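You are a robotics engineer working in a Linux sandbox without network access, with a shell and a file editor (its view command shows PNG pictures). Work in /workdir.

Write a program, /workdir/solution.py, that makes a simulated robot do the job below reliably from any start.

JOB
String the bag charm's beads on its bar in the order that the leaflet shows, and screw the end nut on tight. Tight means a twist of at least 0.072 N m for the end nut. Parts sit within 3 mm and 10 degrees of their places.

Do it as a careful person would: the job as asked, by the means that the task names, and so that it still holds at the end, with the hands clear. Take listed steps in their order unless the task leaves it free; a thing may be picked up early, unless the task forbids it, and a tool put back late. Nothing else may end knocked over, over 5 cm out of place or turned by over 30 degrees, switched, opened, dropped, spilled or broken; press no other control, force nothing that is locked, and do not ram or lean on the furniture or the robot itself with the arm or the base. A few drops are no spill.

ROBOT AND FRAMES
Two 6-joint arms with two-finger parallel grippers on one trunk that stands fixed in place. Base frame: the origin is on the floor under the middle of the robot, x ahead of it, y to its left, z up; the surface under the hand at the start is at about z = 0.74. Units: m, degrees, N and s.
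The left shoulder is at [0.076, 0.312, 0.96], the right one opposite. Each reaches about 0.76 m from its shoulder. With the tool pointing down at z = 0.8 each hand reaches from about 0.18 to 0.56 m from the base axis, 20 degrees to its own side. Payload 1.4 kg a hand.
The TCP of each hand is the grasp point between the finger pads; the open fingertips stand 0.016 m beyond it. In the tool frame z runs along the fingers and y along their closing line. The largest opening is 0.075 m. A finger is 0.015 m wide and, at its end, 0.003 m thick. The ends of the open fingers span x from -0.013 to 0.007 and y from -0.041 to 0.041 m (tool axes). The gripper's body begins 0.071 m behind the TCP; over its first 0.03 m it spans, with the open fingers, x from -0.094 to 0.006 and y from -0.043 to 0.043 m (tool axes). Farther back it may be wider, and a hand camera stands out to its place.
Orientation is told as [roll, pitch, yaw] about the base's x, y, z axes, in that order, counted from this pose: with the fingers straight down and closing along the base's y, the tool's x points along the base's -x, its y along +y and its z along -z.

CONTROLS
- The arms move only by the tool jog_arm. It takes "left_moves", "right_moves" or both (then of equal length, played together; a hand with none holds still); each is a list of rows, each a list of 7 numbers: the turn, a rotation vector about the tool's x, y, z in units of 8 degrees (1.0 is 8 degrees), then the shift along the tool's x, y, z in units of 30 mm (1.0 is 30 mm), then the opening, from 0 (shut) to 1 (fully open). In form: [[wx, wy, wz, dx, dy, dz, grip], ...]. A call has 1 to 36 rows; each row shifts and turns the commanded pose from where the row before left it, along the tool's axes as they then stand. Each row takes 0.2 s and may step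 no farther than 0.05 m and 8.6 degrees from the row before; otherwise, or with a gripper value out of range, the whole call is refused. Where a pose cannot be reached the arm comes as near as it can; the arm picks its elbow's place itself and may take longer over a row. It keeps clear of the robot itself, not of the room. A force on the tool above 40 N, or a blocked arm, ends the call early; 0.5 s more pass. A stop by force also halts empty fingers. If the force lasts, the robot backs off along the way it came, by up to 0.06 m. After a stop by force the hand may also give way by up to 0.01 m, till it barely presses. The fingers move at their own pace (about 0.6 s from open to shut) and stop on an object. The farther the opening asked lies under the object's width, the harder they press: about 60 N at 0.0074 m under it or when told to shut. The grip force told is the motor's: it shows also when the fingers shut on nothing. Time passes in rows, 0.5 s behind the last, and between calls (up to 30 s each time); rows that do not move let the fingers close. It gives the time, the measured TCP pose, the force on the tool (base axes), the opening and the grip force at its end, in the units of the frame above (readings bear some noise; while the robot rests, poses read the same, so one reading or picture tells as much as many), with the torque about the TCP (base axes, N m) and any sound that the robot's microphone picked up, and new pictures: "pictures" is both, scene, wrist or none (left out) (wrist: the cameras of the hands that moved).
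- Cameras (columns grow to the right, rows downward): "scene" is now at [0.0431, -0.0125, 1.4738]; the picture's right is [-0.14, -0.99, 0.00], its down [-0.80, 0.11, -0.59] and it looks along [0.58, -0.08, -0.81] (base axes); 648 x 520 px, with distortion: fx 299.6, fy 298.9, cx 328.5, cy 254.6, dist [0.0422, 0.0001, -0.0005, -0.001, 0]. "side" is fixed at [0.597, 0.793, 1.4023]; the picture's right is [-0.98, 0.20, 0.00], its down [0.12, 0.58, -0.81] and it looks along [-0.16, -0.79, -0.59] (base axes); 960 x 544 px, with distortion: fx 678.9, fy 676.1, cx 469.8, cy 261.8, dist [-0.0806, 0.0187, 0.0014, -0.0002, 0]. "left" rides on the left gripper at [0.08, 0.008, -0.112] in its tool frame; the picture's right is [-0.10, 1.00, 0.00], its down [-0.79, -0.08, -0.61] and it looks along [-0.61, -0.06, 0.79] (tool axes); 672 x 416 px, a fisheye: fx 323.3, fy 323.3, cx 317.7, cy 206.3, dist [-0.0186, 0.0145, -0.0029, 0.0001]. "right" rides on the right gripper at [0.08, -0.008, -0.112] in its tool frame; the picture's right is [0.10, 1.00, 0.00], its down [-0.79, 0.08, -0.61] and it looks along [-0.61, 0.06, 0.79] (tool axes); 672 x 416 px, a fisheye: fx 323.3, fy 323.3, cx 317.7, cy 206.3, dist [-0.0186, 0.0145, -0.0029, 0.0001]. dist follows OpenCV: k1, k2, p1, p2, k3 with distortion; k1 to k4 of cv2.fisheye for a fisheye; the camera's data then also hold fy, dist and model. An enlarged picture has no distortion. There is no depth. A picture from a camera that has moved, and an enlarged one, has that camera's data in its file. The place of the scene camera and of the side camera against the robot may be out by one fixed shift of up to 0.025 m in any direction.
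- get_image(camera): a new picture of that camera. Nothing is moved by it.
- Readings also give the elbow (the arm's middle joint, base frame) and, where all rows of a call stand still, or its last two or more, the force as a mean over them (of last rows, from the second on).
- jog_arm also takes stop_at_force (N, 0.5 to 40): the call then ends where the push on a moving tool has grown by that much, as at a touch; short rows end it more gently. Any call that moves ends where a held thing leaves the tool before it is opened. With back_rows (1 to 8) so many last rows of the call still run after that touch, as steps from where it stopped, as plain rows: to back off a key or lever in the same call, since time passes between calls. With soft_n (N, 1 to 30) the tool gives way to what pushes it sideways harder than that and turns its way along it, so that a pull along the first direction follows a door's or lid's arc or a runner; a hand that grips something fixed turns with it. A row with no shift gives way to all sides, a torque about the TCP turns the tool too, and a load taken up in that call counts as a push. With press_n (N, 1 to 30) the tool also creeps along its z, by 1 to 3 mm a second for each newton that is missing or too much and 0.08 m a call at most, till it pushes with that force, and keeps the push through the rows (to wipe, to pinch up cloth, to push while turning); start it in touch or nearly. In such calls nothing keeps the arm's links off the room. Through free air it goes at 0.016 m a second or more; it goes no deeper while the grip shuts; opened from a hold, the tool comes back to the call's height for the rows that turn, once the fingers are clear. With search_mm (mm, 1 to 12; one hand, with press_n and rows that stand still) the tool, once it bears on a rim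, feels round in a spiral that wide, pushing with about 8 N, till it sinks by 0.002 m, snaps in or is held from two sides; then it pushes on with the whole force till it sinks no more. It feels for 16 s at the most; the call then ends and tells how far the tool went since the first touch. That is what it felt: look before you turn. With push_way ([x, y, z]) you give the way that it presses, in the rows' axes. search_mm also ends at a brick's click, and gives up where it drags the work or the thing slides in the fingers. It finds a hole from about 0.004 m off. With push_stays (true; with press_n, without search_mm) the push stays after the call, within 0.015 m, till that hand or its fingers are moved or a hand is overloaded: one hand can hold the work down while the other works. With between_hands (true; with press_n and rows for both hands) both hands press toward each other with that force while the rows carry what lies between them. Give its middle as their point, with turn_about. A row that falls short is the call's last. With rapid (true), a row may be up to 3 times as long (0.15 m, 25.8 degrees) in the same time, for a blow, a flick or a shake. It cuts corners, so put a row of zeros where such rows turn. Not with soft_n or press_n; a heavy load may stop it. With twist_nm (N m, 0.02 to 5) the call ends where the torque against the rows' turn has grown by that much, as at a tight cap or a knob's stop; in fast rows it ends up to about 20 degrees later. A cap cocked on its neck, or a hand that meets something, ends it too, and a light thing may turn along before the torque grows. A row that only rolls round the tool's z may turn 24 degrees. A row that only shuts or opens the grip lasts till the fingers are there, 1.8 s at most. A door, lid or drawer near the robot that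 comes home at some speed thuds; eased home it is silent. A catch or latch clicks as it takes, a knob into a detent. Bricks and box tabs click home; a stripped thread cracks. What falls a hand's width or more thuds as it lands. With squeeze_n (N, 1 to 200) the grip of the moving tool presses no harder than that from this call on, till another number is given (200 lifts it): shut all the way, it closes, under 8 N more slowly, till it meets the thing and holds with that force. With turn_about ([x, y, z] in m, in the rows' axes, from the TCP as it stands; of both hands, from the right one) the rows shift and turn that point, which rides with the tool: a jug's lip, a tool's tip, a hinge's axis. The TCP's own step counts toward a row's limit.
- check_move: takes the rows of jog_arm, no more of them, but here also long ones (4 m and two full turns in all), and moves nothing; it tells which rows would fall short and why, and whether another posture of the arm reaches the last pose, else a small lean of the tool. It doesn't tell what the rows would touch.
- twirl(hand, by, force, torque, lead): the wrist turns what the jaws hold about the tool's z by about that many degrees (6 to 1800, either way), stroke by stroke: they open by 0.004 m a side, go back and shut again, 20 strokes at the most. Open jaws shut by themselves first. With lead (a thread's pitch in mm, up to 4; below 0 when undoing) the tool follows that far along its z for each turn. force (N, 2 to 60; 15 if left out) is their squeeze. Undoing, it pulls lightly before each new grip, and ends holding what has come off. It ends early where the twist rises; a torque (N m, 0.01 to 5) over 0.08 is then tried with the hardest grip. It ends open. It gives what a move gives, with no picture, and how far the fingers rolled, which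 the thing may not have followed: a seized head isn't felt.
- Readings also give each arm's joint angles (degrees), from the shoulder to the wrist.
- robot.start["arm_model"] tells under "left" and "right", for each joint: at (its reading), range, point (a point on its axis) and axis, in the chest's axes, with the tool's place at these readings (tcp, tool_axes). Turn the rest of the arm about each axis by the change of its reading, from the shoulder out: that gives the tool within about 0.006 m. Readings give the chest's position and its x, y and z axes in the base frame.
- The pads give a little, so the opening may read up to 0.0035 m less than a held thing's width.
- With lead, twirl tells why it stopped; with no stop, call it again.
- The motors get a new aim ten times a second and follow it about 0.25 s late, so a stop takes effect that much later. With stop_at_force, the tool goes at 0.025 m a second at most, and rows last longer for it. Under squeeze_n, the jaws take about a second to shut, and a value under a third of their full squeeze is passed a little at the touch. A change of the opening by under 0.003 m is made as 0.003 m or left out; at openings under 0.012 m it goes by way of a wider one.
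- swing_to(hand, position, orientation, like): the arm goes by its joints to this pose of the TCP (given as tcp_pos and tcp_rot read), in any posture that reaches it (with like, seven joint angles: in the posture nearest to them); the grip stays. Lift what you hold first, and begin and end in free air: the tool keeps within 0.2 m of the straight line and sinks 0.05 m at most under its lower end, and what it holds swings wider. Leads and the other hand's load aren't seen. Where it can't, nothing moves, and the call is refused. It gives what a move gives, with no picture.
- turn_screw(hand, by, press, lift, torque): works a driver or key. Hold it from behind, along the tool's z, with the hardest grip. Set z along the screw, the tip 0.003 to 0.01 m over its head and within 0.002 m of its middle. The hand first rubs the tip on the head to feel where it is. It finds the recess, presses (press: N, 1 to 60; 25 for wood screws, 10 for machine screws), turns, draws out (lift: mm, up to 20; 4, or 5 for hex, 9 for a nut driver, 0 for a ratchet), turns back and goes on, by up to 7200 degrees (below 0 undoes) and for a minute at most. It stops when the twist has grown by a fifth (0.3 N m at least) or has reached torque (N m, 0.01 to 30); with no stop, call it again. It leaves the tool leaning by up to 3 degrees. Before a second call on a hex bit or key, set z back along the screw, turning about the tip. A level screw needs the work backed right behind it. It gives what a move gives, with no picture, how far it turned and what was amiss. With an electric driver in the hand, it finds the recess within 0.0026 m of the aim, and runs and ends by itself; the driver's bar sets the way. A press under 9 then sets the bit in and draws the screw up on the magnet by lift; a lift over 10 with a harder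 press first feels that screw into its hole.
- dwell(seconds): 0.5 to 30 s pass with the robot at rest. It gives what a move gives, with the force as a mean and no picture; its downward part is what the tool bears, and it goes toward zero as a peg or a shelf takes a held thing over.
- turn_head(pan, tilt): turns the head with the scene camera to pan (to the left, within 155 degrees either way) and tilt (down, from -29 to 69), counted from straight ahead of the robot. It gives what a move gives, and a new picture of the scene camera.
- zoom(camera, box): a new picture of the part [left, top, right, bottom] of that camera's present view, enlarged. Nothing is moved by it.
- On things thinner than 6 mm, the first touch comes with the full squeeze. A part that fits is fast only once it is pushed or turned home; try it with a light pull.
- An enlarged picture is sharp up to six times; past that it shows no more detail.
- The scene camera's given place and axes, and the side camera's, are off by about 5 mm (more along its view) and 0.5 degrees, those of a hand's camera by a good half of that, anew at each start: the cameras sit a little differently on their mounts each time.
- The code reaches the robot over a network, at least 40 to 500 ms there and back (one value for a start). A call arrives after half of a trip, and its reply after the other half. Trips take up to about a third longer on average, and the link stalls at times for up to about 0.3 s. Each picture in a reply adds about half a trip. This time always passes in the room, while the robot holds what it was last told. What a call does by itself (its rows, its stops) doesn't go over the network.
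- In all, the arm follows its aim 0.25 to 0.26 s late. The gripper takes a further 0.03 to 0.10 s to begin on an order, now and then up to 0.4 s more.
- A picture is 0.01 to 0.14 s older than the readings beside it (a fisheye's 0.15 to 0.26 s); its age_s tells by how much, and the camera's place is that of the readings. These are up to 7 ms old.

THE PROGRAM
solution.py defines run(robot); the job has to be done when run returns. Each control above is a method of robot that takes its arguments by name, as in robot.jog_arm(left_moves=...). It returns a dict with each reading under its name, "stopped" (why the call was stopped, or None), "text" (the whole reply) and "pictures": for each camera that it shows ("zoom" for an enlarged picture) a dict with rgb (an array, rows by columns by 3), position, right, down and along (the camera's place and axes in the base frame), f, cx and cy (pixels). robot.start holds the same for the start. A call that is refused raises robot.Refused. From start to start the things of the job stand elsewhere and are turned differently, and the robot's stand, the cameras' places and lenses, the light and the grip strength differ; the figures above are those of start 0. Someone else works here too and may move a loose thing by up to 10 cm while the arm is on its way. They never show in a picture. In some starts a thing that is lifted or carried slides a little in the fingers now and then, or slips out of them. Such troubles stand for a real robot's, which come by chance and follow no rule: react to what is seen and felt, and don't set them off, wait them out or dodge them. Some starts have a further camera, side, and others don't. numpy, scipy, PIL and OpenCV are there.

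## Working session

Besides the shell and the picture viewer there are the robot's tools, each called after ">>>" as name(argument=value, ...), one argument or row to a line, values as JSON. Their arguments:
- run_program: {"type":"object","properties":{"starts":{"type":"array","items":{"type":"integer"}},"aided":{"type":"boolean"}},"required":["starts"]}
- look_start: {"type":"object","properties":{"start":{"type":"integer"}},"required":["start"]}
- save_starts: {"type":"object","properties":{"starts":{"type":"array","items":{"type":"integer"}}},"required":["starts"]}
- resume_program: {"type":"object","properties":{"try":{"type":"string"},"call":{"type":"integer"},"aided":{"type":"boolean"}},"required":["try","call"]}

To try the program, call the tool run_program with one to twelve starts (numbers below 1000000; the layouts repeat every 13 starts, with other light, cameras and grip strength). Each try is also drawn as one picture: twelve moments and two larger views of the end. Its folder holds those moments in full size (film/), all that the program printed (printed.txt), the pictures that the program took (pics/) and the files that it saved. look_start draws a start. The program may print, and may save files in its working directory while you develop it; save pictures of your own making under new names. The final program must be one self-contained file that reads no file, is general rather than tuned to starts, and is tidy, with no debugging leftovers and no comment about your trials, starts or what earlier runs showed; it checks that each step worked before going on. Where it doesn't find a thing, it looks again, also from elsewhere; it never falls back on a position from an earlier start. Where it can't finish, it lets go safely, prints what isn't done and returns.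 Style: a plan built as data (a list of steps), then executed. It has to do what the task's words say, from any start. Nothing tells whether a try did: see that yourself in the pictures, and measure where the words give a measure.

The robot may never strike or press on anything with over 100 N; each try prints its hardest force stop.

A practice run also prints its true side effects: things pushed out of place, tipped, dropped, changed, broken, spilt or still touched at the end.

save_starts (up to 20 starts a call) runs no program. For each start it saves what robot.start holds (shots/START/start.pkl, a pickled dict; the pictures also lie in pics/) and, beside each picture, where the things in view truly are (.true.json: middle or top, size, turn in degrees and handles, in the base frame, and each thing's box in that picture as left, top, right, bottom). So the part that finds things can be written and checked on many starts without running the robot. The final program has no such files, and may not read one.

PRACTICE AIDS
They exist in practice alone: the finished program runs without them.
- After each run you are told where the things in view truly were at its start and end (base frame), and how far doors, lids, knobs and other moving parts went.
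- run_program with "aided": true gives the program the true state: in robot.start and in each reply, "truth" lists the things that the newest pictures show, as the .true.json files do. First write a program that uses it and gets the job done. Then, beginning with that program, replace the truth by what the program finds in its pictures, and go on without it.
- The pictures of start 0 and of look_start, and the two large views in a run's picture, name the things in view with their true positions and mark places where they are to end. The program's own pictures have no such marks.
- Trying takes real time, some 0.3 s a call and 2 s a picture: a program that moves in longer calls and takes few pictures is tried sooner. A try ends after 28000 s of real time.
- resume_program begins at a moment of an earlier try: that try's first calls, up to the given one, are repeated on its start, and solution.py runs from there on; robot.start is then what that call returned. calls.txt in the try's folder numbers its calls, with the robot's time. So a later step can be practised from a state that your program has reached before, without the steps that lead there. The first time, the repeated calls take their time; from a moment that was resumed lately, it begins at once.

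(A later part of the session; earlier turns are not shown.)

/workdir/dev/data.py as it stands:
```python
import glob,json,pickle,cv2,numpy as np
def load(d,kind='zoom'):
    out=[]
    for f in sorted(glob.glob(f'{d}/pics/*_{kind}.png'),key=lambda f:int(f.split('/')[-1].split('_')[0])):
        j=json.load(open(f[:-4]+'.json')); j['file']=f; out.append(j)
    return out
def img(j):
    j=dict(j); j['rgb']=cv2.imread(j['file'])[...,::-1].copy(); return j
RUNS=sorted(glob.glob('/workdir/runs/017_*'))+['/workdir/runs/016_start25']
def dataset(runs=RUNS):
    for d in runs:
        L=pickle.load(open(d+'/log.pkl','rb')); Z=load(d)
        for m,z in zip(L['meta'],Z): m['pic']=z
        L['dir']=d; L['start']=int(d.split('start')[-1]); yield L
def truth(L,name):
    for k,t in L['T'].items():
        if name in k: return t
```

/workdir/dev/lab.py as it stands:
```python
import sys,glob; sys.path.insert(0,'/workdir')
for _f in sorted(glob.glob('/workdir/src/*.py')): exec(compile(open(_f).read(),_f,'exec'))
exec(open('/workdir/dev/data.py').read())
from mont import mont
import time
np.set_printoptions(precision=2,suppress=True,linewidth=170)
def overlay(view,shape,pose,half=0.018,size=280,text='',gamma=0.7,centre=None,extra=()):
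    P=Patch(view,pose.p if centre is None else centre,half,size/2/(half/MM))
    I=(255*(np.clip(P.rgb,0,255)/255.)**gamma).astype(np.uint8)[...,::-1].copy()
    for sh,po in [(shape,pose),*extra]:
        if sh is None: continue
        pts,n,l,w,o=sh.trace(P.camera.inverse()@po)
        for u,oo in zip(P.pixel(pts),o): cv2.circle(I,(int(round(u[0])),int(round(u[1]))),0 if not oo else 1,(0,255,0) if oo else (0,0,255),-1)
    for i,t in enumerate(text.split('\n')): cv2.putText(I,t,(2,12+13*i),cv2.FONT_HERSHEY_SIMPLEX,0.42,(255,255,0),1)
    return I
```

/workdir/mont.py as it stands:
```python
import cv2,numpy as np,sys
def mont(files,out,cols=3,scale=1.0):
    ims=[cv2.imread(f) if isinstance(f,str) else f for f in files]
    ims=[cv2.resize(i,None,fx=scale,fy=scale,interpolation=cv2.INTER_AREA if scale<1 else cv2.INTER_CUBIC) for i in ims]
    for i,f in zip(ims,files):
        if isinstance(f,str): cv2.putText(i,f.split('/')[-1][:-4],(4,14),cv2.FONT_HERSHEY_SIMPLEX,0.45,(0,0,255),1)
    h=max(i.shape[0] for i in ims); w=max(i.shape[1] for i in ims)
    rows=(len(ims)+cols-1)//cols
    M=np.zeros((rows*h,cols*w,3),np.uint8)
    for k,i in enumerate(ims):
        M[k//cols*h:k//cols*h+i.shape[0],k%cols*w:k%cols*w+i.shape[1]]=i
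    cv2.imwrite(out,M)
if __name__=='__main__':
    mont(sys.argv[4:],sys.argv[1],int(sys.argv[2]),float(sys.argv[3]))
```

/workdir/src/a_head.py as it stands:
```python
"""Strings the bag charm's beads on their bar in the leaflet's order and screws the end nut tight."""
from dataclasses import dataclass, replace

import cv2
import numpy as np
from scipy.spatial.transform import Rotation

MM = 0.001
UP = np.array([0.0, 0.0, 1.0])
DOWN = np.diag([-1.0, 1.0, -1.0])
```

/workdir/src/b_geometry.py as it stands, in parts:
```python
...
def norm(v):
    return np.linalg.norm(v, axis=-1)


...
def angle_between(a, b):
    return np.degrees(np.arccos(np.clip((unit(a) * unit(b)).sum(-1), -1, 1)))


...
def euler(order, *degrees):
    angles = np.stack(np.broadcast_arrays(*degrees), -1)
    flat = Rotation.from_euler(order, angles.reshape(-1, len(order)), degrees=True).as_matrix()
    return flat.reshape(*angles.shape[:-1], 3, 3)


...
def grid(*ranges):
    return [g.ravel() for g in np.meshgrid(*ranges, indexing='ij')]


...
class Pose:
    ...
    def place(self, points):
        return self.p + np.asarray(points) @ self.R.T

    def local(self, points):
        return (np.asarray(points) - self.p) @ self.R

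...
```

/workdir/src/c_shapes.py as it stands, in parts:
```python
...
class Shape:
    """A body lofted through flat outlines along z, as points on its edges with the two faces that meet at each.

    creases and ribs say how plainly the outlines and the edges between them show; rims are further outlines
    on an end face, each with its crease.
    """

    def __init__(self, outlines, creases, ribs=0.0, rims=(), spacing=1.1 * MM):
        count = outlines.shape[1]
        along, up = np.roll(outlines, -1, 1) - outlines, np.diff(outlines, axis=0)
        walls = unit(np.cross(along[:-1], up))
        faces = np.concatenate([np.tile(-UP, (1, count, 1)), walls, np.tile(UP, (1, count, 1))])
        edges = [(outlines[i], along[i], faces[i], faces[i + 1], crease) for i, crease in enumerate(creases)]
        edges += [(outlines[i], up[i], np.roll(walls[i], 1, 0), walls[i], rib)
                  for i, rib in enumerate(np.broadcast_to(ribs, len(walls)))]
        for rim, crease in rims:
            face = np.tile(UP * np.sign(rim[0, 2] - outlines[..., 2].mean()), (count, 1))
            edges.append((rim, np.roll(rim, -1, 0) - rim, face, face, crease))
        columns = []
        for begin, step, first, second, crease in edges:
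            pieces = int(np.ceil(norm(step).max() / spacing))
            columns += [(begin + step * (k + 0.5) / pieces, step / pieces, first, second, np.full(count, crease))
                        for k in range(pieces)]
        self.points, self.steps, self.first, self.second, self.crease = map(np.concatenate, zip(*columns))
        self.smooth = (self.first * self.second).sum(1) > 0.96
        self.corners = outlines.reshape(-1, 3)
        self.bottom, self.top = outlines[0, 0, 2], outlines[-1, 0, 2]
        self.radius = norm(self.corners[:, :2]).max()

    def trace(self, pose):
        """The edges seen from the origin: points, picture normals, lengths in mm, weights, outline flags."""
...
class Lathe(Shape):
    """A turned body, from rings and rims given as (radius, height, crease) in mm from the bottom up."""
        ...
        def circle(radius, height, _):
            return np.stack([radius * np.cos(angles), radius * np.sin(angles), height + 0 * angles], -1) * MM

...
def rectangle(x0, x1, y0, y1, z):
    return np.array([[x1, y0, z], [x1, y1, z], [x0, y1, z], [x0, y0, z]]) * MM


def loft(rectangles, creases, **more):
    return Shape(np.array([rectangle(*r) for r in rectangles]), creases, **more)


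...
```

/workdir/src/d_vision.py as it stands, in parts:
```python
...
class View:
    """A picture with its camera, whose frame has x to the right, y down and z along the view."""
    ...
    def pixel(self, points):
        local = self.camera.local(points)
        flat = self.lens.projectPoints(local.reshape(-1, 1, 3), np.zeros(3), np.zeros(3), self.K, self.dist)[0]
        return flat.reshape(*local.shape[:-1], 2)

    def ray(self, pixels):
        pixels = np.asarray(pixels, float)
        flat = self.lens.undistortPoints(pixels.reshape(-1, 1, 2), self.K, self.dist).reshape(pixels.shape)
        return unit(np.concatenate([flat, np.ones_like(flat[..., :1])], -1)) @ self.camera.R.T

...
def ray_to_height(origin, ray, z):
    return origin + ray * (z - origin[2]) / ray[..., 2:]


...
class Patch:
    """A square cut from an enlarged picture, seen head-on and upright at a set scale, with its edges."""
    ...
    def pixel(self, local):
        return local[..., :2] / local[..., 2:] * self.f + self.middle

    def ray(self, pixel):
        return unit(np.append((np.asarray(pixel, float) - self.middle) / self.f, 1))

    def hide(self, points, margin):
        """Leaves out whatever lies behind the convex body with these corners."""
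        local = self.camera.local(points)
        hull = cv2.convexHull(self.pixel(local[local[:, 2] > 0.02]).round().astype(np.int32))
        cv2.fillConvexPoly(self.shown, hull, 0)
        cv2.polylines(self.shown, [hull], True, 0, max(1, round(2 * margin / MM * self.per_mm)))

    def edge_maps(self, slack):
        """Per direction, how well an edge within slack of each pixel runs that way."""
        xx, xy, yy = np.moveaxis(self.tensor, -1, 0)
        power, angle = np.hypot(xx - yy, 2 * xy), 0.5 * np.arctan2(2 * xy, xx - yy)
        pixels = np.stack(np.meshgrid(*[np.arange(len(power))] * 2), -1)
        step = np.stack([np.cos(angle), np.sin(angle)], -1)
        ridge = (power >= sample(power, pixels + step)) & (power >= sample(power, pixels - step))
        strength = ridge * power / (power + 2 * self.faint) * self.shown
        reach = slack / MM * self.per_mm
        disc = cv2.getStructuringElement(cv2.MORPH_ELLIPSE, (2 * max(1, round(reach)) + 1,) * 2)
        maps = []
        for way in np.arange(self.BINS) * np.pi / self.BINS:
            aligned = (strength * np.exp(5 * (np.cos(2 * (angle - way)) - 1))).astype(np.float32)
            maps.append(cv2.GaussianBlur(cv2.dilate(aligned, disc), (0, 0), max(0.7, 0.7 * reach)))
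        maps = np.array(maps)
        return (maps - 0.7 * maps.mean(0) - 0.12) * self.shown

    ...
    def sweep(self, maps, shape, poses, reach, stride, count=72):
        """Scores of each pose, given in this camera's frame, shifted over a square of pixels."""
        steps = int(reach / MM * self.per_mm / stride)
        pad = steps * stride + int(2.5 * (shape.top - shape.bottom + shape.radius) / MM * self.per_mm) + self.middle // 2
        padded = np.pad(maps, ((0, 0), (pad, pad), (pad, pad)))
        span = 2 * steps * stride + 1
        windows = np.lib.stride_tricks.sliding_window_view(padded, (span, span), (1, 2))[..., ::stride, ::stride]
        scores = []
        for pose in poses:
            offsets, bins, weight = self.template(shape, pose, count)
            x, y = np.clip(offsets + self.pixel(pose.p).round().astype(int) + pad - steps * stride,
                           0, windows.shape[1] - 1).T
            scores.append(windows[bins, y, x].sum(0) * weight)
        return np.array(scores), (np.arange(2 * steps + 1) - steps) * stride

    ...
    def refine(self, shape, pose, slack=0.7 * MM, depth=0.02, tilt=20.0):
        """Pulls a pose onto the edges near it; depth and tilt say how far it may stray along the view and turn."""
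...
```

View /tmp/m1.png

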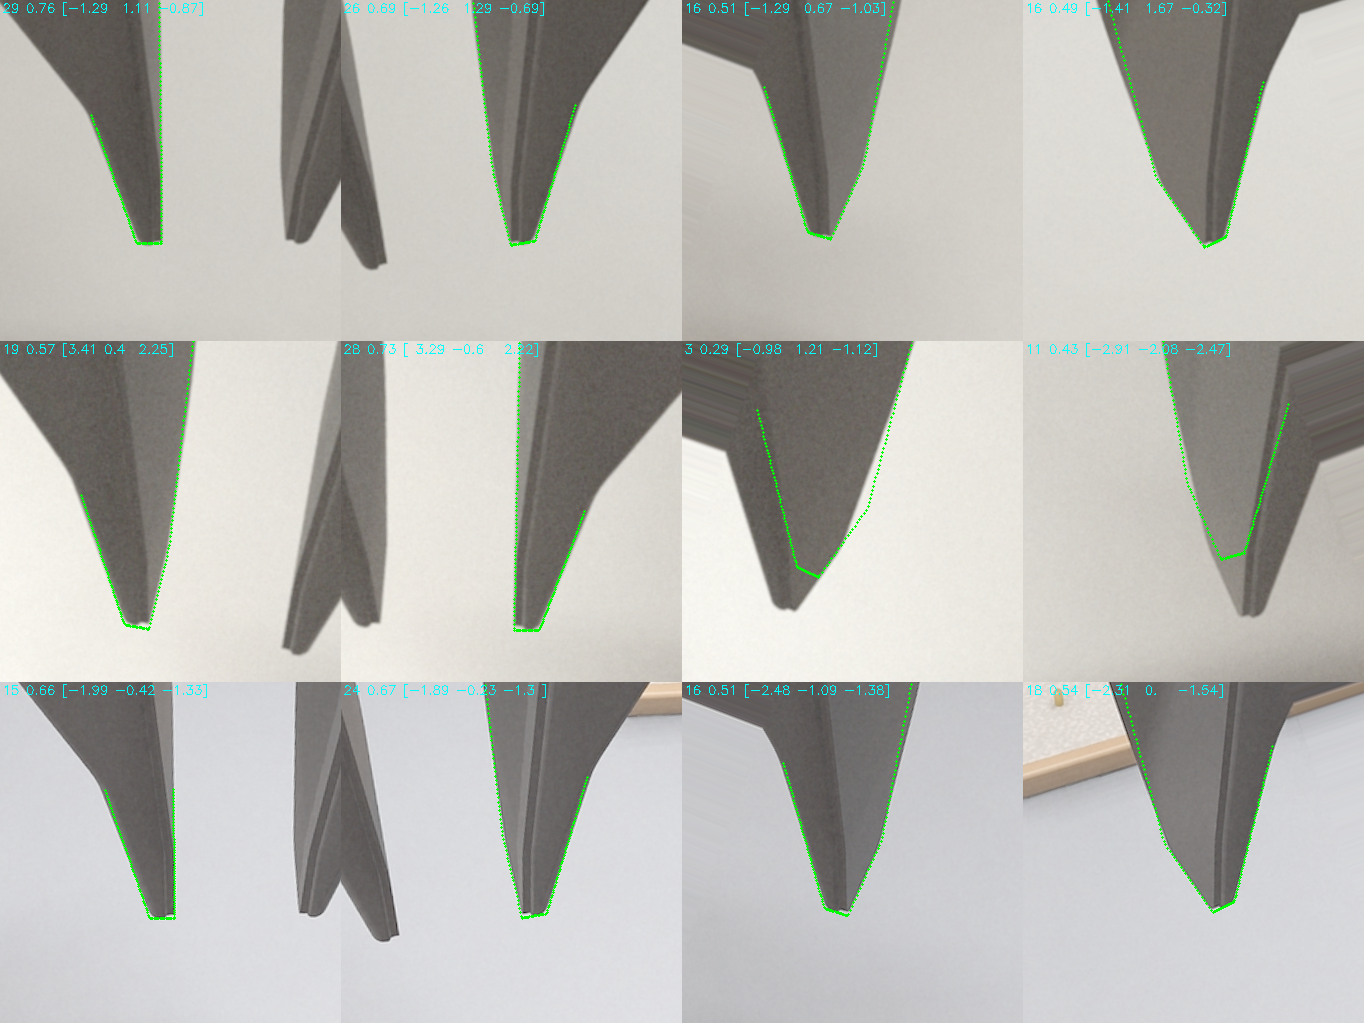

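```bash
cd /workdir && grep -l -i "preload\|canon" dev/*.py; cat dev/exp8.py | head -70; echo; ls runs/012_start0 runs/013_start0; head -c 2500 runs/012_start0/printed.txt
```

```text
def approach(a,p,R,tag='',slow=0.006):
    q=a.chain.inverse(p,R); qu=a.chain.inverse(p+[0,0,0.015],R)
    d=qu-q; d=np.where(np.abs(d)<1e-3,1.3,np.sign(d)*np.maximum(np.abs(d),1.3))
    rows=a.rows(*a.chain.forward(q+d))+a.rows(*a.chain.forward(q+d))
    for f in (0.6,0.3,0.1,0): rows+=a.rows(*a.chain.forward(q+f*d),n=1)
    rows+=a.rows(p,R,n=2)
    a.play(rows,tag)
def run(robot):
    a=Arm(robot,'left'); b=Arm(robot,'right')
    p0=np.array([0.35,0.3,0.9]); R=lean(0,20)
    a.go(p0,R); a.go(p0+[0,0,-0.02],R); s=a.p.copy()
    for i in range(5): a.go(a.pc+[0,0,-0.00432*1.1],R,n=36)
    print('small rows',(a.p-s)*1e3,'expected',-4.32*5.5, 'lag',(a.p-a.pc)*1e3)
    a.go(a.pc+[0,0,-0.02],R);print('lag',(a.p-a.pc)*1e3)
    r=robot.check_move(left_moves=a.rows(a.pc+[0.5,0,0],R)); print({k:v for k,v in r.items()}); a.pc=a.pc-[0.5,0,0]
    # thread gold
    pick(a,'gold',dict(centre=[0.56,0.209,0.757],size=[0.016],foot_top_z=[0.752]),45,sq=15)
    tip=np.array([0.55,0.005,0.889])
    R=lean(-45,45)
    a.go(a.pc+[0,0,0.14],a.Rc)
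    goal=tip+[0,0,0.005+0.003]
    p=goal-R@np.array([0,0,0.0107])
    a.go(p+[0,0,0.03],R)
    b.go(np.array([0.47,-0.13,0.93]),lean(75,45))
    for k,d in enumerate([(0,0,0),(0,0,0),(0,0,0),(.5,0,0),(1,0,0),(0,.5,0),(0,1,0),(0,0,.5),(0,0,1),(0,0,0)]):
        approach(a,p+[0,0,0.004]+np.array(d)*1e-3,R); print(d,(a.p-p-[0,0,0.004])*1e3,a.q)
        watch(a,tip,56); watch(b,tip,56)
    for i in range(4):
        t=tr(a,'gold'); e=goal-np.array(t['centre']); print('e',e*1e3)
        if np.abs(e).max()<0.0006: break
        approach(a,a.pc+e,R)
    watch(a,tip,56); watch(b,tip,56)
    for i in range(4):
        a.go(a.pc+[0,0,-0.003],R,n=3); show(a,'gold','down'); watch(a,tip,56); watch(b,tip,56)
    r=a.go(a.pc,R,grip=0.4); print(r['text']); robot.dwell(seconds=1)
    a.go(a.pc+[0,0,0.04],R); show(a,'gold','end')

runs/012_start0:
calls.txt
film
film.png
pics
printed.txt
solution.py

runs/013_start0:
calls.txt
film
film.png
pics
printed.txt
solution.py
small rows [  4.9   0.8 -17.9] expected -23.76 lag [ 5.4  -0.2   7.96]
lag [6.6  0.3  7.86]
{'stopped': None, 'text': "left hand would fall short: row 10, 11, 12, 13, 14, 15, 16, 17 (row 10: the arm can't take that pose from this posture; short by 0.028 m and 0.0 degrees; no clear posture reaches the last pose from here)", 'left hand would fall short': "row 10, 11, 12, 13, 14, 15, 16, 17 (row 10: the arm can't take that pose from this posture; short by 0.028 m and 0.0 degrees; no clear posture reaches the last pose from here)", 'truth': [{'name': 'gold spacer bead', 'centre': [0.56, 0.209, 0.757], 'size': [0.016, 0.016, 0.01], 'yaw': -131.0, 'tilt': 0, 'foot_top_z': [0.752, 0.762]}, {'name': 'teal round bead', 'centre': [0.568, -0.191, 0.76], 'size': [0.02, 0.02, 0.017], 'yaw': 21.0, 'tilt': 0, 'foot_top_z': [0.752, 0.769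]}, {'name': 'white hexagon bead', 'centre': [0.528, -0.19, 0.759], 'size': [0.018, 0.021, 0.015], 'yaw': -69.0, 'tilt': 0, 'foot_top_z': [0.752, 0.767]}, {'name': 'pink melon bead', 'centre': [0.551, 0.113, 0.762], 'size': [0.027, 0.027, 0.021], 'yaw': 86.0, 'tilt': 0, 'foot_top_z': [0.752, 0.773]}, {'name': 'yellow cube bead', 'centre': [0.581, 0.294, 0.748], 'size': [0.023, 0.023, 0.016], 'yaw': 105.0, 'tilt': 180, 'foot_top_z': [0.74, 0.756]}, {'name': 'purple round bead', 'centre': [0.484, 0.22, 0.76], 'size': [0.02, 0.02, 0.017], 'yaw': 172.0, 'tilt': 0, 'foot_top_z': [0.752, 0.769]}, {'name': 'black spacer bead', 'centre': [0.471, -0.129, 0.745], 'size': [0.016, 0.016, 0.01], 'yaw': -89.0, 'tilt': 0, 'foot_top_z': [0.74, 0.75]}, {'name': 'end nut', 'centre': [0.482, -0.178, 0.76], 'size': [0.016, 0.016, 0.017], 'yaw': -145.0, 'tilt': 0, 'foot_top_z': [0.752, 0.769]}, {'name': 'bead board', 'centre': [0.54, 0.175, 0.749], 'size': [0.16, 0.12, 0.019], 'yaw': -90.0, 'tilt': 0, 'foot_top_z': [0.74, 0.759]}, {'name': 'green hexagon bead', 'centre': [0.512, 0.125, 0.759], 'size': [0.018, 0.021, 0.015], 'yaw': -90.0, 'tilt': 0, 'foot_top_z': [0.752, 0.767]}, {'name': 'charm bar', 'centre': [0.55, 0.005, 0.819], 'size': [0.024, 0.019, 0.14], 'yaw': -90.0, 'tilt': 0, 'foot_top_z': [0.749, 0.889]}, {'name': 'beading block', 'centre': [0.55, 0.005, 0.756], 'size': [0.1, 0.08, 0.032], 'yaw': -90.0, 'tilt': 0, 'foot_top_z': [0.74, 0.772]}], 'pictures': {}}
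grip 0.0143 14.1
shut ([0.56, 0.211, 0.757], -122.0, 0) bar ([0.55, 0.005, 0.819], -90.0, 0) F [-1.5  0.4  0.5] dp [ 5.83 -0.56 10.1 ] w 0.0143 
up ([0.558, 0.212, 0.779], -122.0, 1) bar ([0.5
```

```bash
cd /workdir && python - <<'E'
s=open('src/c_shapes.py').read()
s=s.replace('''        self.radius = norm(self.corners[:, :2]).max()

''','''        self.radius, self.extent = norm(self.corners[:, :2]).max(), norm(self.corners).max()

    def joined(self, other):
        both = copy(self)
        for name in 'points', 'steps', 'first', 'second', 'crease', 'smooth', 'corners':
            setattr(both, name, np.concatenate([getattr(self, name), getattr(other, name)]))
        return both

    def past(self, eye, bodies, margin=1.0 * MM):
        """What shows of the shape from eye past convex bodies, all given in the shape's own frame."""
        rest = copy(self)
        for corners in bodies:
            planes = ConvexHull(corners).equations
            inside = self.points @ planes[:, :3].T + planes[:, 3] - margin
            rate = (eye - self.points) @ planes[:, :3].T
            crossing = -inside / np.where(np.abs(rate) < 1e-12, 1e-12, rate)
            enters, leaves = np.where(rate < 0, crossing, 0).max(1), np.where(rate >= 0, crossing, 1).min(1)
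            rest.crease = np.where(enters < leaves, -1, rest.crease)
        return rest

''')
s=s.replace('''    creases and ribs say how plainly the outlines and the edges between them show; rims are further outlines
    on an end face, each with its crease.''','''    creases and ribs say how plainly the outlines and the edges between them show (below zero: never);
    rims are further outlines on an end face, each with its crease.''')
s+='''BAR = Lathe([(2.0, -26, -1), (2.0, -8.3, 1.5), (2.0, -2.0, 0), (0.9, 0, 0.5)])
BLOCK = loft([(-40, 40, -50, 50, -32), (-40, 40, -50, 50, 0)], [0, 0.7], ribs=0.3, spacing=3 * MM)
BOARD = loft([(-60, 60, -80, 80, -12), (-60, 60, -80, 80, 0)], [0, 0.3], spacing=4 * MM,
             rims=[(rectangle(-54, 54, -74, 74, 0), 1.0)])
PINS = np.array([[-28, -50, 0], [-28, 0, 0], [-28, 50, 0], [28, -25, 0], [28, 25, 0]]) * MM


def finger(opening, side, length=26):
    """The end of one finger, in a frame with the tool's axes that lies between the tips."""
    inner = opening / 2 / MM
    return loft([(-5 - 0.6 * length, 7, *sorted([side * inner, side * (inner + 3 + 0.15 * length)]), -length),
                 (-5, 7, *sorted([side * inner, side * (inner + 3)]), -0.3)], [-1, 0], spacing=0.6 * MM)
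'''
open('src/c_shapes.py','w').write(s)
s=open('src/a_head.py').read()
s=s.replace('from dataclasses','from copy import copy\nfrom dataclasses').replace('from scipy.spatial.transform','from scipy.spatial import ConvexHull\nfrom scipy.spatial.transform')
open('src/a_head.py','w').write(s)
s=open('src/d_vision.py').read()
a=s.index('    def hide(self'); b=s.index('    def edge_maps')
s=s[:a]+s[b:]
s=s.replace('''        pad = steps * stride + int(2.5 * (shape.top - shape.bottom + shape.radius) / MM * self.per_mm) + self.middle // 2
''','''        pad = steps * stride + self.middle // 2
''')
s=s.replace("from copy","from copy")
s+='''

def find(view, shape, centre, turns, reach, scales=(1.0,), per_mm=7.0, tries=4, **freedom):
    """Fits of a shape within reach of centre, best first; it may be turned in any of the given ways."""
    wide = Patch(view, centre, reach + 1.15 * shape.extent + 20 * MM / per_mm, 0.43 * per_mm, 0.9)
    poses = [Pose(UP * wide.distance * scale, wide.camera.R.T @ R) for R in turns for scale in scales]
    scores, offsets = wide.sweep(wide.edge_maps(3.1 * MM / per_mm), shape, poses, reach, 2)
    fits, close = [], None
    for k in np.argsort(-scores.max((1, 2)))[:tries]:
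        row, column = np.unravel_index(scores[k].argmax(), scores[k].shape)
        pose = wide.camera @ Pose(wide.ray(wide.middle + offsets[[column, row]]) * poses[k].p[2], poses[k].R)
        if close is None or norm(close.pixel(close.camera.local(pose.p)) - close.middle) > 12:
            close = Patch(view, pose.p, 1.15 * shape.extent + 30 * MM / per_mm, per_mm)
        fits.append(close.refine(shape, pose, 4.9 * MM / per_mm, **freedom))
    return sorted(fits, key=lambda fit: -fit.score)
'''
open('src/d_vision.py','w').write(s)
E
cat > /tmp/a.py <<'E'
exec(open('/workdir/dev/lab.py').read())
ims=[]
for L in list(dataset()):
    s=''
    for m in L['meta']:
        if m['what']=='tips':
            v=View(img(m['pic'])); tool=Pose(m['p'],m['R'])
            sh=finger(m['w'],1).joined(finger(m['w'],-1)); sh.extent=norm(sh.corners).max()
            t0=time.time()
            f=find(v,sh,tool.place([0,0,0.016]),[tool.R],0.01,scales=(0.94,0.97,1,1.03,1.06),per_mm=6,depth=0.01,tilt=0.5,tries=2)[0]
            s+=f"| {tool.local(f.pose.p)*1e3-[0,0,16]} {f.outline:.2f} "
    print(s)
print(time.time()-t0)
for L in list(dataset()):
    for m in L['meta']:
        if m['what']=='bar':
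            v=View(img(m['pic']))
            t0=time.time()
            f=find(v,BAR,L['bar'],euler('XY',*grid([-4,0,4],[-4,0,4])),0.02,scales=(0.93,1,1.07),depth=0.01,tilt=3)[0]
            ims.append((f.score,overlay(v,BAR,f.pose,half=0.011,size=230,centre=f.pose.place([0,0,-0.006]),text=f"{f.score:.0f} {f.outline:.2f}\n{((f.pose.p-L['bar'])*1e3).round(0)}")))
print(time.time()-t0,np.array(sorted(i[0] for i in ims)).round(0))
ims.sort(key=lambda i:i[0])
mont([i[1] for i in ims[:12]+ims[-6:]],'/tmp/m1.png',6,1)
E
python /tmp/a.py
```

```text
| [-2.03  1.09  0.65] 0.79 | [-2.62  1.19  1.27] 0.58 | [ 3.45 -4.35 -5.09] 0.79 | [-2.76 -4.18 -9.51] 0.56 
| [-2.18 -0.9  -3.2 ] 0.76 | [-3.18 -1.21 -1.28] 0.57 | [ 7.61 -0.56 -6.5 ] 0.80 | [ 7.09 -0.57 -5.21] 0.57 
| [-2.56 -0.41 -0.24] 0.78 | [-3.67 -0.62  0.63] 0.57 | [ 2.82 -1.04 -0.7 ] 0.80 | [ 2.33 -1.13  0.34] 0.55 
| [-2.76 -2.55 -0.47] 0.78 | [-2.12 -2.22 -1.14] 0.55 | [ 2.08 -2.23 -1.06] 0.82 | [ 2.66 -2.16 -2.48] 0.58 
| [-4.54  0.23  3.21] 0.79 | [-5.51  0.33  4.7 ] 0.57 | [ 0.98  4.72 -6.19] 0.69 | [ 0.38  4.67 -4.6 ] 0.53 
| [-3.62  0.26 -0.25] 0.79 | [-4.58 -0.43  0.9 ] 0.58 | [-1.46  0.35 -2.08] 0.79 | [-2.74  0.48  0.2 ] 0.58 
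| [-3.54  1.26  1.17] 0.80 | [-3.85  1.25  0.91] 0.57 | [-0.49 -0.98  1.1 ] 0.79 | [-0.76 -0.89  1.16] 0.57 
| [-1.06  2.21 -4.47] 0.77 | [-1.5   2.18 -3.33] 0.56 | [-3.36 -0.72 -0.22] 0.80 | [-4.43 -0.23  1.18] 0.54 
| [-0.47 -0.53 -1.64] 0.80 | [-0.97 -0.36 -0.83] 0.56 | [-0.53 -1.79 -1.22] 0.80 | [-0.21 -1.85 -2.13] 0.57 
| [0.86 0.81 3.75] 0.81 | [1.46 0.91 3.04] 0.56 | [-3.16 -2.92  1.28] 0.79 | [-3.43 -3.19  1.39] 0.57 
| [ 4.14  2.61 -1.11] 0.81 | [ 3.4   2.5  -0.19] 0.56 | [-0.27  1.53 -1.28] 0.78 | [-0.89  1.9  -0.22] 0.58 
| [-0.97 -3.67 -0.37] 0.75 | [-1.17 -3.88  0.63] 0.57 | [-4.26 -1.17  0.33] 0.79 | [-4.48 -1.25  0.84] 0.57 
| [-2.22 -1.33 -1.55] 0.77 | [-2.85 -1.42 -1.34] 0.57 | [-6.53  0.37  4.76] 0.79 | [-7.06  0.09  5.44] 0.58 
0.18668699264526367
0.0952763557434082 [11. 11. 20. 21. 22. 23. 23. 23. 24. 24. 25. 25. 25. 25. 26. 26. 27. 27. 27. 27. 28. 28. 28. 28. 29. 29. 29. 29. 29. 29. 30. 30. 30. 30. 30. 30. 30. 30. 31. 31. 32. 32.
 32. 32. 33. 33. 33. 35. 35. 35. 35. 37.]
```

View /tmp/m1.png

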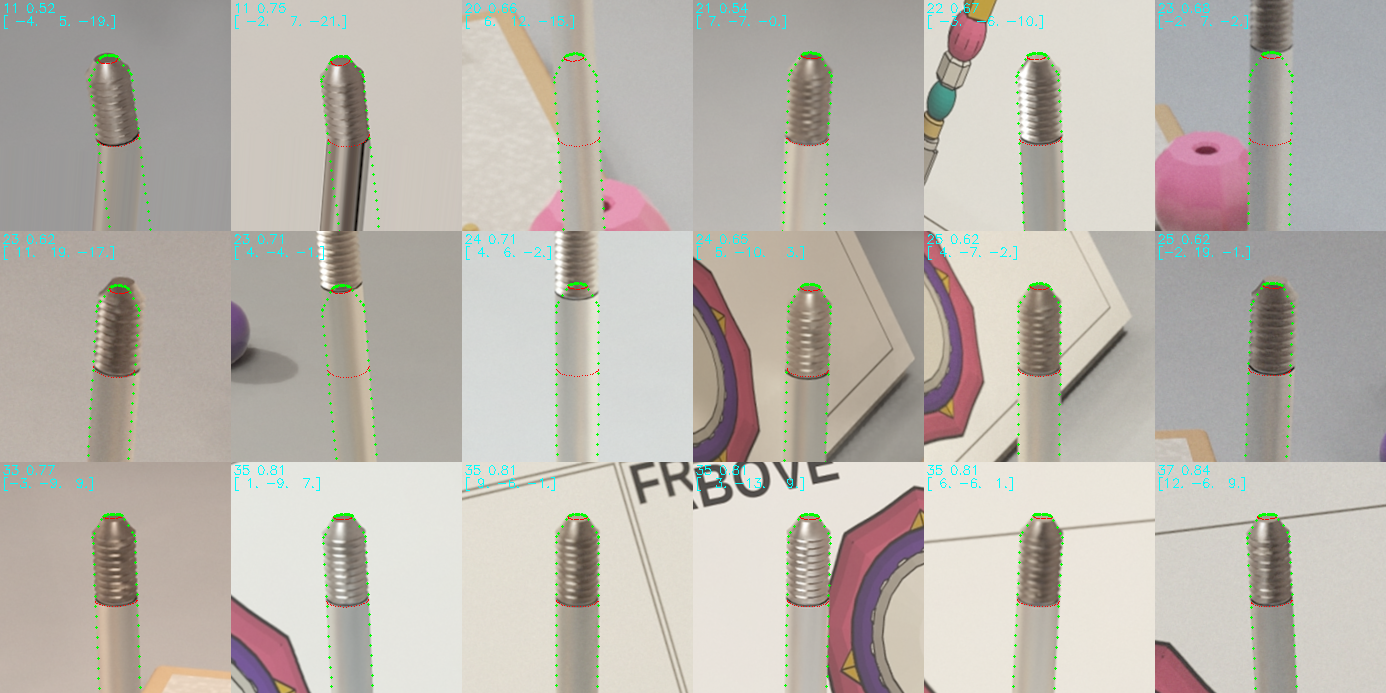

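```bash
cd /workdir && cat > /tmp/a.py <<'E'
exec(open('/workdir/dev/lab.py').read())
def jaws(w,q,length=26):
    def one(side):
        inner=w/2/MM+q[5]
        return loft([(q[0]-q[1]*length,7,*sorted([side*inner,side*(inner+q[2]+q[3]*length)]),-length),(q[0],7,*sorted([side*inner,side*(inner+q[2])]),q[4])],[-1,0],spacing=0.6*MM)
    sh=one(1).joined(one(-1)); sh.extent=norm(sh.corners).max(); return sh
q=np.array([-5,0.6,3,0.15,-0.3,0.])
D=[]
for L in list(dataset())[1:7]:
    for m in L['meta']:
        if m['what']=='tips':
            v=View(img(m['pic'])); tool=Pose(m['p'],m['R']); sh=jaws(m['w'],q)
            f=find(v,sh,tool.place([0,0,0.016]),[tool.R],0.01,scales=(0.94,0.97,1,1.03,1.06),per_mm=6,depth=0.01,tilt=0.5,tries=2)[0]
            D.append((Patch(v,f.pose.p,0.055,6),m['w'],f.pose,tool))
def ev(q):
    F=[P.refine(jaws(w,q),po,0.5*MM,depth=0.01,tilt=0.5) for P,w,po,tool in D]
    return np.mean([f.outline for f in F]),np.array([d[3].local(f.pose.p)*1e3-[0,0,16] for f,d in zip(F,D)])
best,_=ev(q); steps=np.array([1,0.08,0.3,0.015,0,0.2])
for it in range(3):
    for k in (1,0,2,3,5):
        for sgn in (1,-1):
            while True:
                q2=q.copy(); q2[k]+=sgn*steps[k]; s,_=ev(q2)
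                if s>best: best,q=s,q2
                else: break
    steps/=2
s,E=ev(q); print(q.round(3).tolist(),s); d=E[1::2]-E[::2]; print(d.mean(0),d.std(0), E.mean(0))
E
python /tmp/a.py
cat > /tmp/b.py <<'E'
exec(open('/workdir/dev/lab.py').read())
BAR=Lathe([(2.0,-22,-1),(2.0,-8.3,1.5),(1.95,-6.9,0.7),(1.95,-5.5,0.7),(1.95,-4.1,0.7),(1.95,-2.7,0.7),(1.9,-1.9,0),(0.9,0,0.5)])
ims=[]
for L in list(dataset()):
    for m in L['meta']:
        if m['what']=='bar':
            v=View(img(m['pic']))
            t0=time.time()
            f=find(v,BAR,L['bar'],euler('XY',*grid([-4,0,4],[-4,0,4])),0.025,scales=(0.9,1,1.1),depth=0.01,tilt=3,per_mm=11)[0]
            ims.append((f.score,overlay(v,BAR,f.pose,half=0.011,size=170,centre=f.pose.place([0,0,-0.006]),text=f"{f.score:.0f} {f.outline:.2f}\n{((f.pose.p-L['bar'])*1e3).round(0)}")))
print(time.time()-t0,np.array(sorted(i[0] for i in ims)).round(0))
ims.sort(key=lambda i:i[0])
mont([i[1] for i in ims[:16]],'/tmp/m1.png',8,1)
E
python /tmp/b.py
```

```text
[-5.0, 0.76, 3.0, 0.172, -0.3, 0.65] 0.8348400803498954
[ 4.41  0.   -7.47] [0.63 0.48 1.37] [-4.68 -0.2   5.42]
0.20467686653137207 [ 9. 11. 17. 17. 17. 19. 19. 20. 20. 20. 21. 22. 22. 22. 22. 24. 24. 24. 24. 25. 25. 25. 25. 25. 25. 25. 26. 26. 26. 26. 26. 26. 27. 27. 27. 27. 27. 28. 28. 28. 28. 28.
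 29. 29. 29. 29. 30. 31. 31. 31. 32. 32.]
```

View /tmp/m1.png

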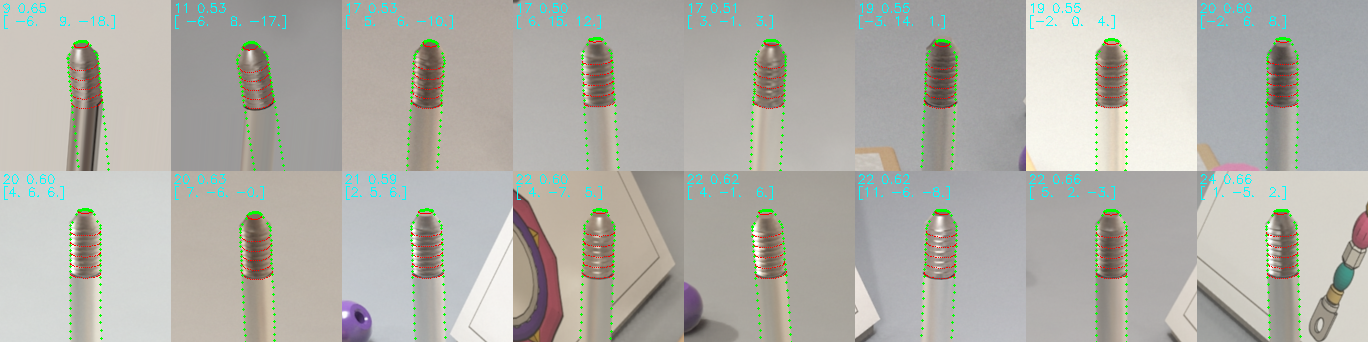

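```bash
cd /workdir && sed -i 's/for k in (1,0,2,3,5)/for k in (1,0,2,3)/' /tmp/a.py && python /tmp/a.py && cat > /tmp/b.py <<'E'
exec(open('/workdir/dev/lab.py').read())
ims=[]
for L in list(dataset())[:3]:
    m=L['meta'][0]; ims.append(cv2.imread(m['pic']['file']))
    m=[m for m in L['meta'] if m['what']=='leaflet'][0]; ims.append(cv2.imread(m['pic']['file']))
mont(ims[0::2]+ims[1::2],'/tmp/m1.png',3,0.8)
E
python /tmp/b.py
```

```text
[-4.75, 0.76, 2.85, 0.172, -0.3, 0.0] 0.8215186713558019
[-0.29 -0.04  1.2 ] [0.56 0.23 0.92] [-0.93 -0.18 -1.05]
```

View /tmp/m1.png

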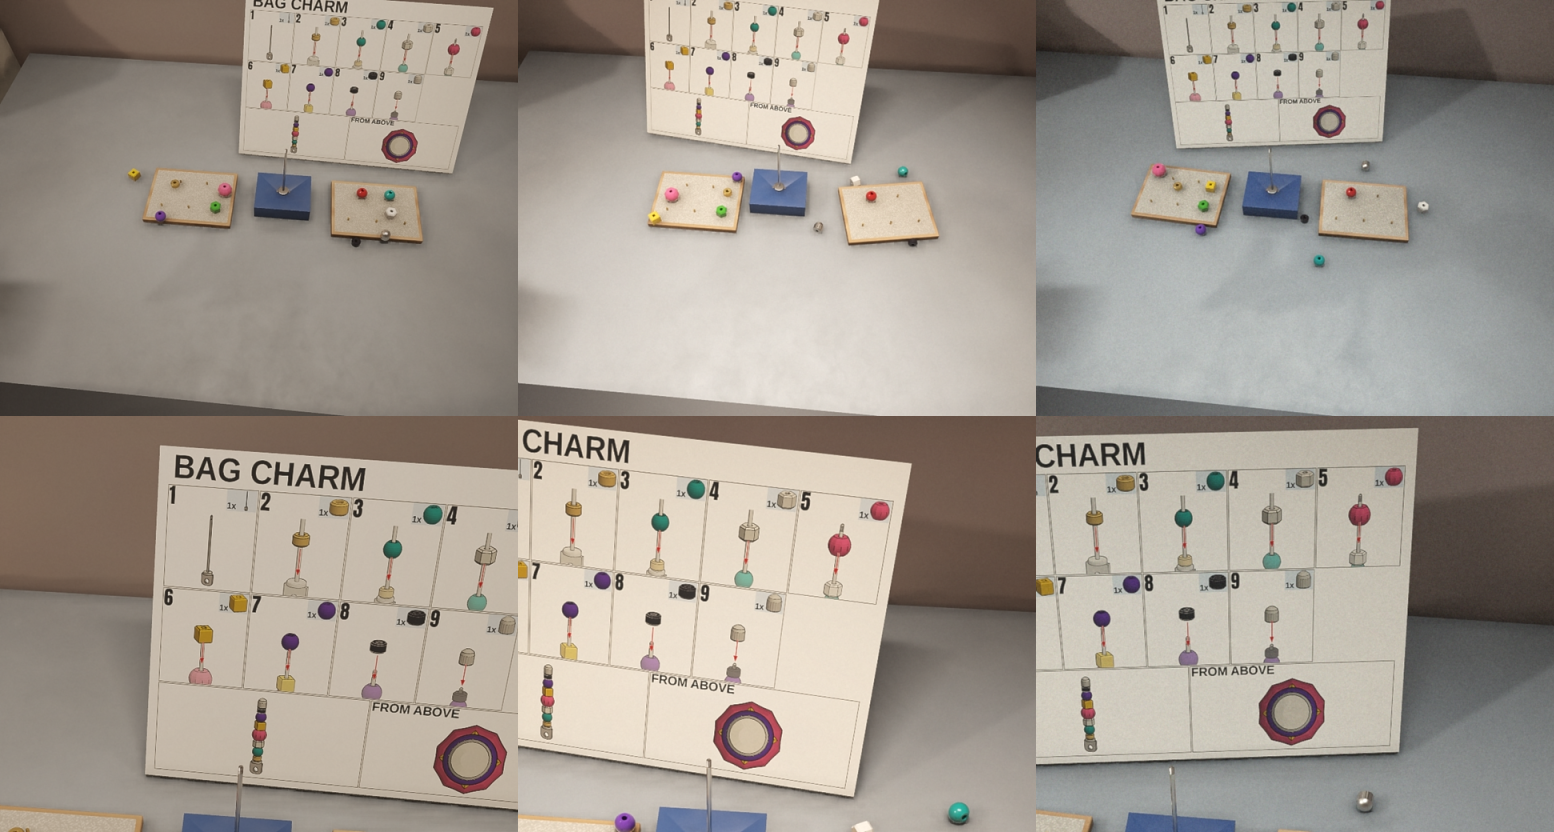

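```bash
cd /workdir && python - <<'E'
s=open('src/c_shapes.py').read()
a=s.index('BAR = Lathe'); 
s=s[:a]+'''BAR = Lathe([(2.0, -22, -1), (2.0, -8.3, 1.5), *[(1.95, -6.9 + 1.4 * k, 0.7) for k in range(4)], (1.9, -1.9, 0),
             (0.9, 0, 0.5)])
BLOCK = loft([(-40, 40, -50, 50, -32), (-40, 40, -50, 50, 0)], [0, 0.7], ribs=0.3, spacing=3 * MM)
BOARD = loft([(-60, 60, -80, 80, -12), (-60, 60, -80, 80, 0)], [0, 0.7], spacing=4 * MM,
             rims=[(rectangle(-54, 54, -74, 74, 0), 0.7)])
LEAFLET = loft([(-160, 160, -210, 210, -3), (-160, 160, -210, 210, 0)], [0, 0], spacing=8 * MM)
PINS = np.array([[-28, -50, 0], [-28, 0, 0], [-28, 50, 0], [28, -25, 0], [28, 25, 0]]) * MM


def finger(opening, side, length=26):
    """The end of one finger, in a frame with the tool's axes that lies between the tips."""
    inner = opening / 2 / MM
    return loft([(-4.8 - 0.76 * length, 7, *sorted([side * inner, side * (inner + 2.85 + 0.172 * length)]), -length),
                 (-4.8, 7, *sorted([side * inner, side * (inner + 2.85)]), -0.3)], [-1, 0], spacing=0.6 * MM)
'''
s=s.replace('''            setattr(both, name, np.concatenate([getattr(self, name), getattr(other, name)]))
''','''            setattr(both, name, np.concatenate([getattr(self, name), getattr(other, name)]))
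        both.extent = max(self.extent, other.extent)
''')
open('src/c_shapes.py','w').write(s)
E
cat > /tmp/b.py <<'E'
exec(open('/workdir/dev/lab.py').read())
def scan(view,shape,z,turns,per_mm,xs):
    fits=[]
    for x,y in zip(*grid(xs,np.arange(-0.4,0.5,0.1))):
        fits+=find(view,shape,np.array([x,y,z]),turns,0.055,per_mm=per_mm,tries=1,tilt=3)
    fits.sort(key=lambda f:-f.score); out=[]
    for f in fits:
        p=ray_to_height(view.camera.p,f.pose.p-view.camera.p,z)
        if all(norm(p-o)>0.06 for o,_ in out): out.append((p,f))
        if len(out)==4: break
    return [find(view,shape,p,turns,0.012,scales=(0.97,1,1.03),per_mm=per_mm*1.3,tilt=3)[0] for p,f in out]
ims=[]
yaws=np.arange(-16,17,4)
for L in list(dataset()):
    v=View(img(L['meta'][0]['pic'])); I=cv2.resize(v.rgb[...,::-1],None,fx=1,fy=1).copy(); s=''; t0=time.time()
    for sh,z,T,pm,n,xs in ((BLOCK,0.772,euler('Z',yaws),1.3,1,np.arange(0.35,0.7,0.1)),(BOARD,0.752,euler('Z',yaws),1.2,2,np.arange(0.35,0.7,0.1)),(LEAFLET,0.873,euler('ZY',yaws,-54),0.6,1,np.arange(0.62,0.9,0.1))):
        F=sorted(scan(v,sh,z,T,pm,xs),key=lambda f:-f.score)
        s+=' | '+' '.join(f"{f.score:.0f}/{f.outline:.2f}" for f in F[:n+1])+' dz '+' '.join(f"{(f.pose.p[2]-z)*1e3:.0f}" for f in F[:n])
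        for f in F[:n]:
            for u in v.pixel(f.pose.place(sh.points[::2])): cv2.circle(I,(int(u[0]),int(u[1])),0,(0,255,0),-1)
    print(s,f"tilt {angle_between(F[0].pose.axis,UP):.0f}",((F[0].pose.p-np.array((truth(L,'leaflet') or {'centre':[0,0,0]})['centre']))*1e3).round(0),f"{time.time()-t0:.1f}")
    ims.append(I[:340])
mont(ims[:4],'/tmp/m1.png',2,1)
E
python /tmp/b.py
```

```text
 | 189/0.64 147/0.64 dz -5 | 427/0.61 387/0.54 154/0.51 dz -2 -4 | 691/0.94 279/0.57 dz 8 tilt 60 [-17.   4.   8.] 4.1
 | 217/0.72 137/0.62 dz -18 | 488/0.72 394/0.60 134/0.57 dz -19 -0 | 660/0.95 192/0.45 dz 15 tilt 60 [-17.  -2.  15.] 4.0
 | 244/0.80 108/0.59 dz -28 | 460/0.62 445/0.71 196/0.55 dz -9 -12 | 673/0.96 226/0.48 dz 5 tilt 60 [-20. -15.   5.] 4.0
 | 241/0.78 140/0.67 dz -31 | 428/0.65 421/0.60 168/0.55 dz -27 -21 | 784/0.79 339/0.56 dz -18 tilt 60 [-46.   3. -18.] 4.0
 | 236/0.76 138/0.57 dz -20 | 464/0.65 458/0.71 111/0.44 dz -14 -18 | 644/0.95 181/0.44 dz -1 tilt 60 [ -9. -10.  -1.] 4.1
 | 203/0.68 115/0.60 dz -21 | 395/0.58 348/0.60 164/0.53 dz -11 -17 | 701/0.95 337/0.52 dz 1 tilt 60 [-26.   4.   1.] 4.0
 | 206/0.68 160/0.66 dz -13 | 476/0.65 415/0.70 188/0.43 dz -11 -18 | 692/0.95 273/0.57 dz 3 tilt 60 [-10.   8.   3.] 4.0
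 | 215/0.71 128/0.59 dz -27 | 439/0.64 393/0.62 192/0.60 dz -12 -21 | 667/0.95 203/0.45 dz 4 tilt 60 [-10.  16.   4.] 4.6
 | 193/0.65 125/0.64 dz -12 | 468/0.77 390/0.66 205/0.57 dz -20 -15 | 685/0.96 149/0.52 dz 4 tilt 60 [-7.  3.  4.] 4.5
 | 216/0.71 154/0.63 dz -13 | 424/0.61 355/0.52 120/0.46 dz -14 -11 | 692/0.96 199/0.45 dz 5 tilt 60 [-17.  -9.   5.] 4.4
 | 230/0.76 120/0.62 dz -22 | 467/0.74 432/0.58 199/0.49 dz -13 -9 | 674/0.95 191/0.44 dz 5 tilt 60 [-13.  -3.   5.] 4.4
 | 244/0.79 106/0.59 dz -28 | 485/0.66 408/0.64 194/0.52 dz -14 -17 | 686/0.95 134/0.48 dz 2 tilt 60 [-15.  -0.   2.] 4.2
 | 238/0.78 115/0.59 dz -18 | 470/0.72 464/0.68 172/0.35 dz -12 -6 | 650/0.95 209/0.47 dz 10 tilt 61 [-24. -11.  10.] 4.0
```

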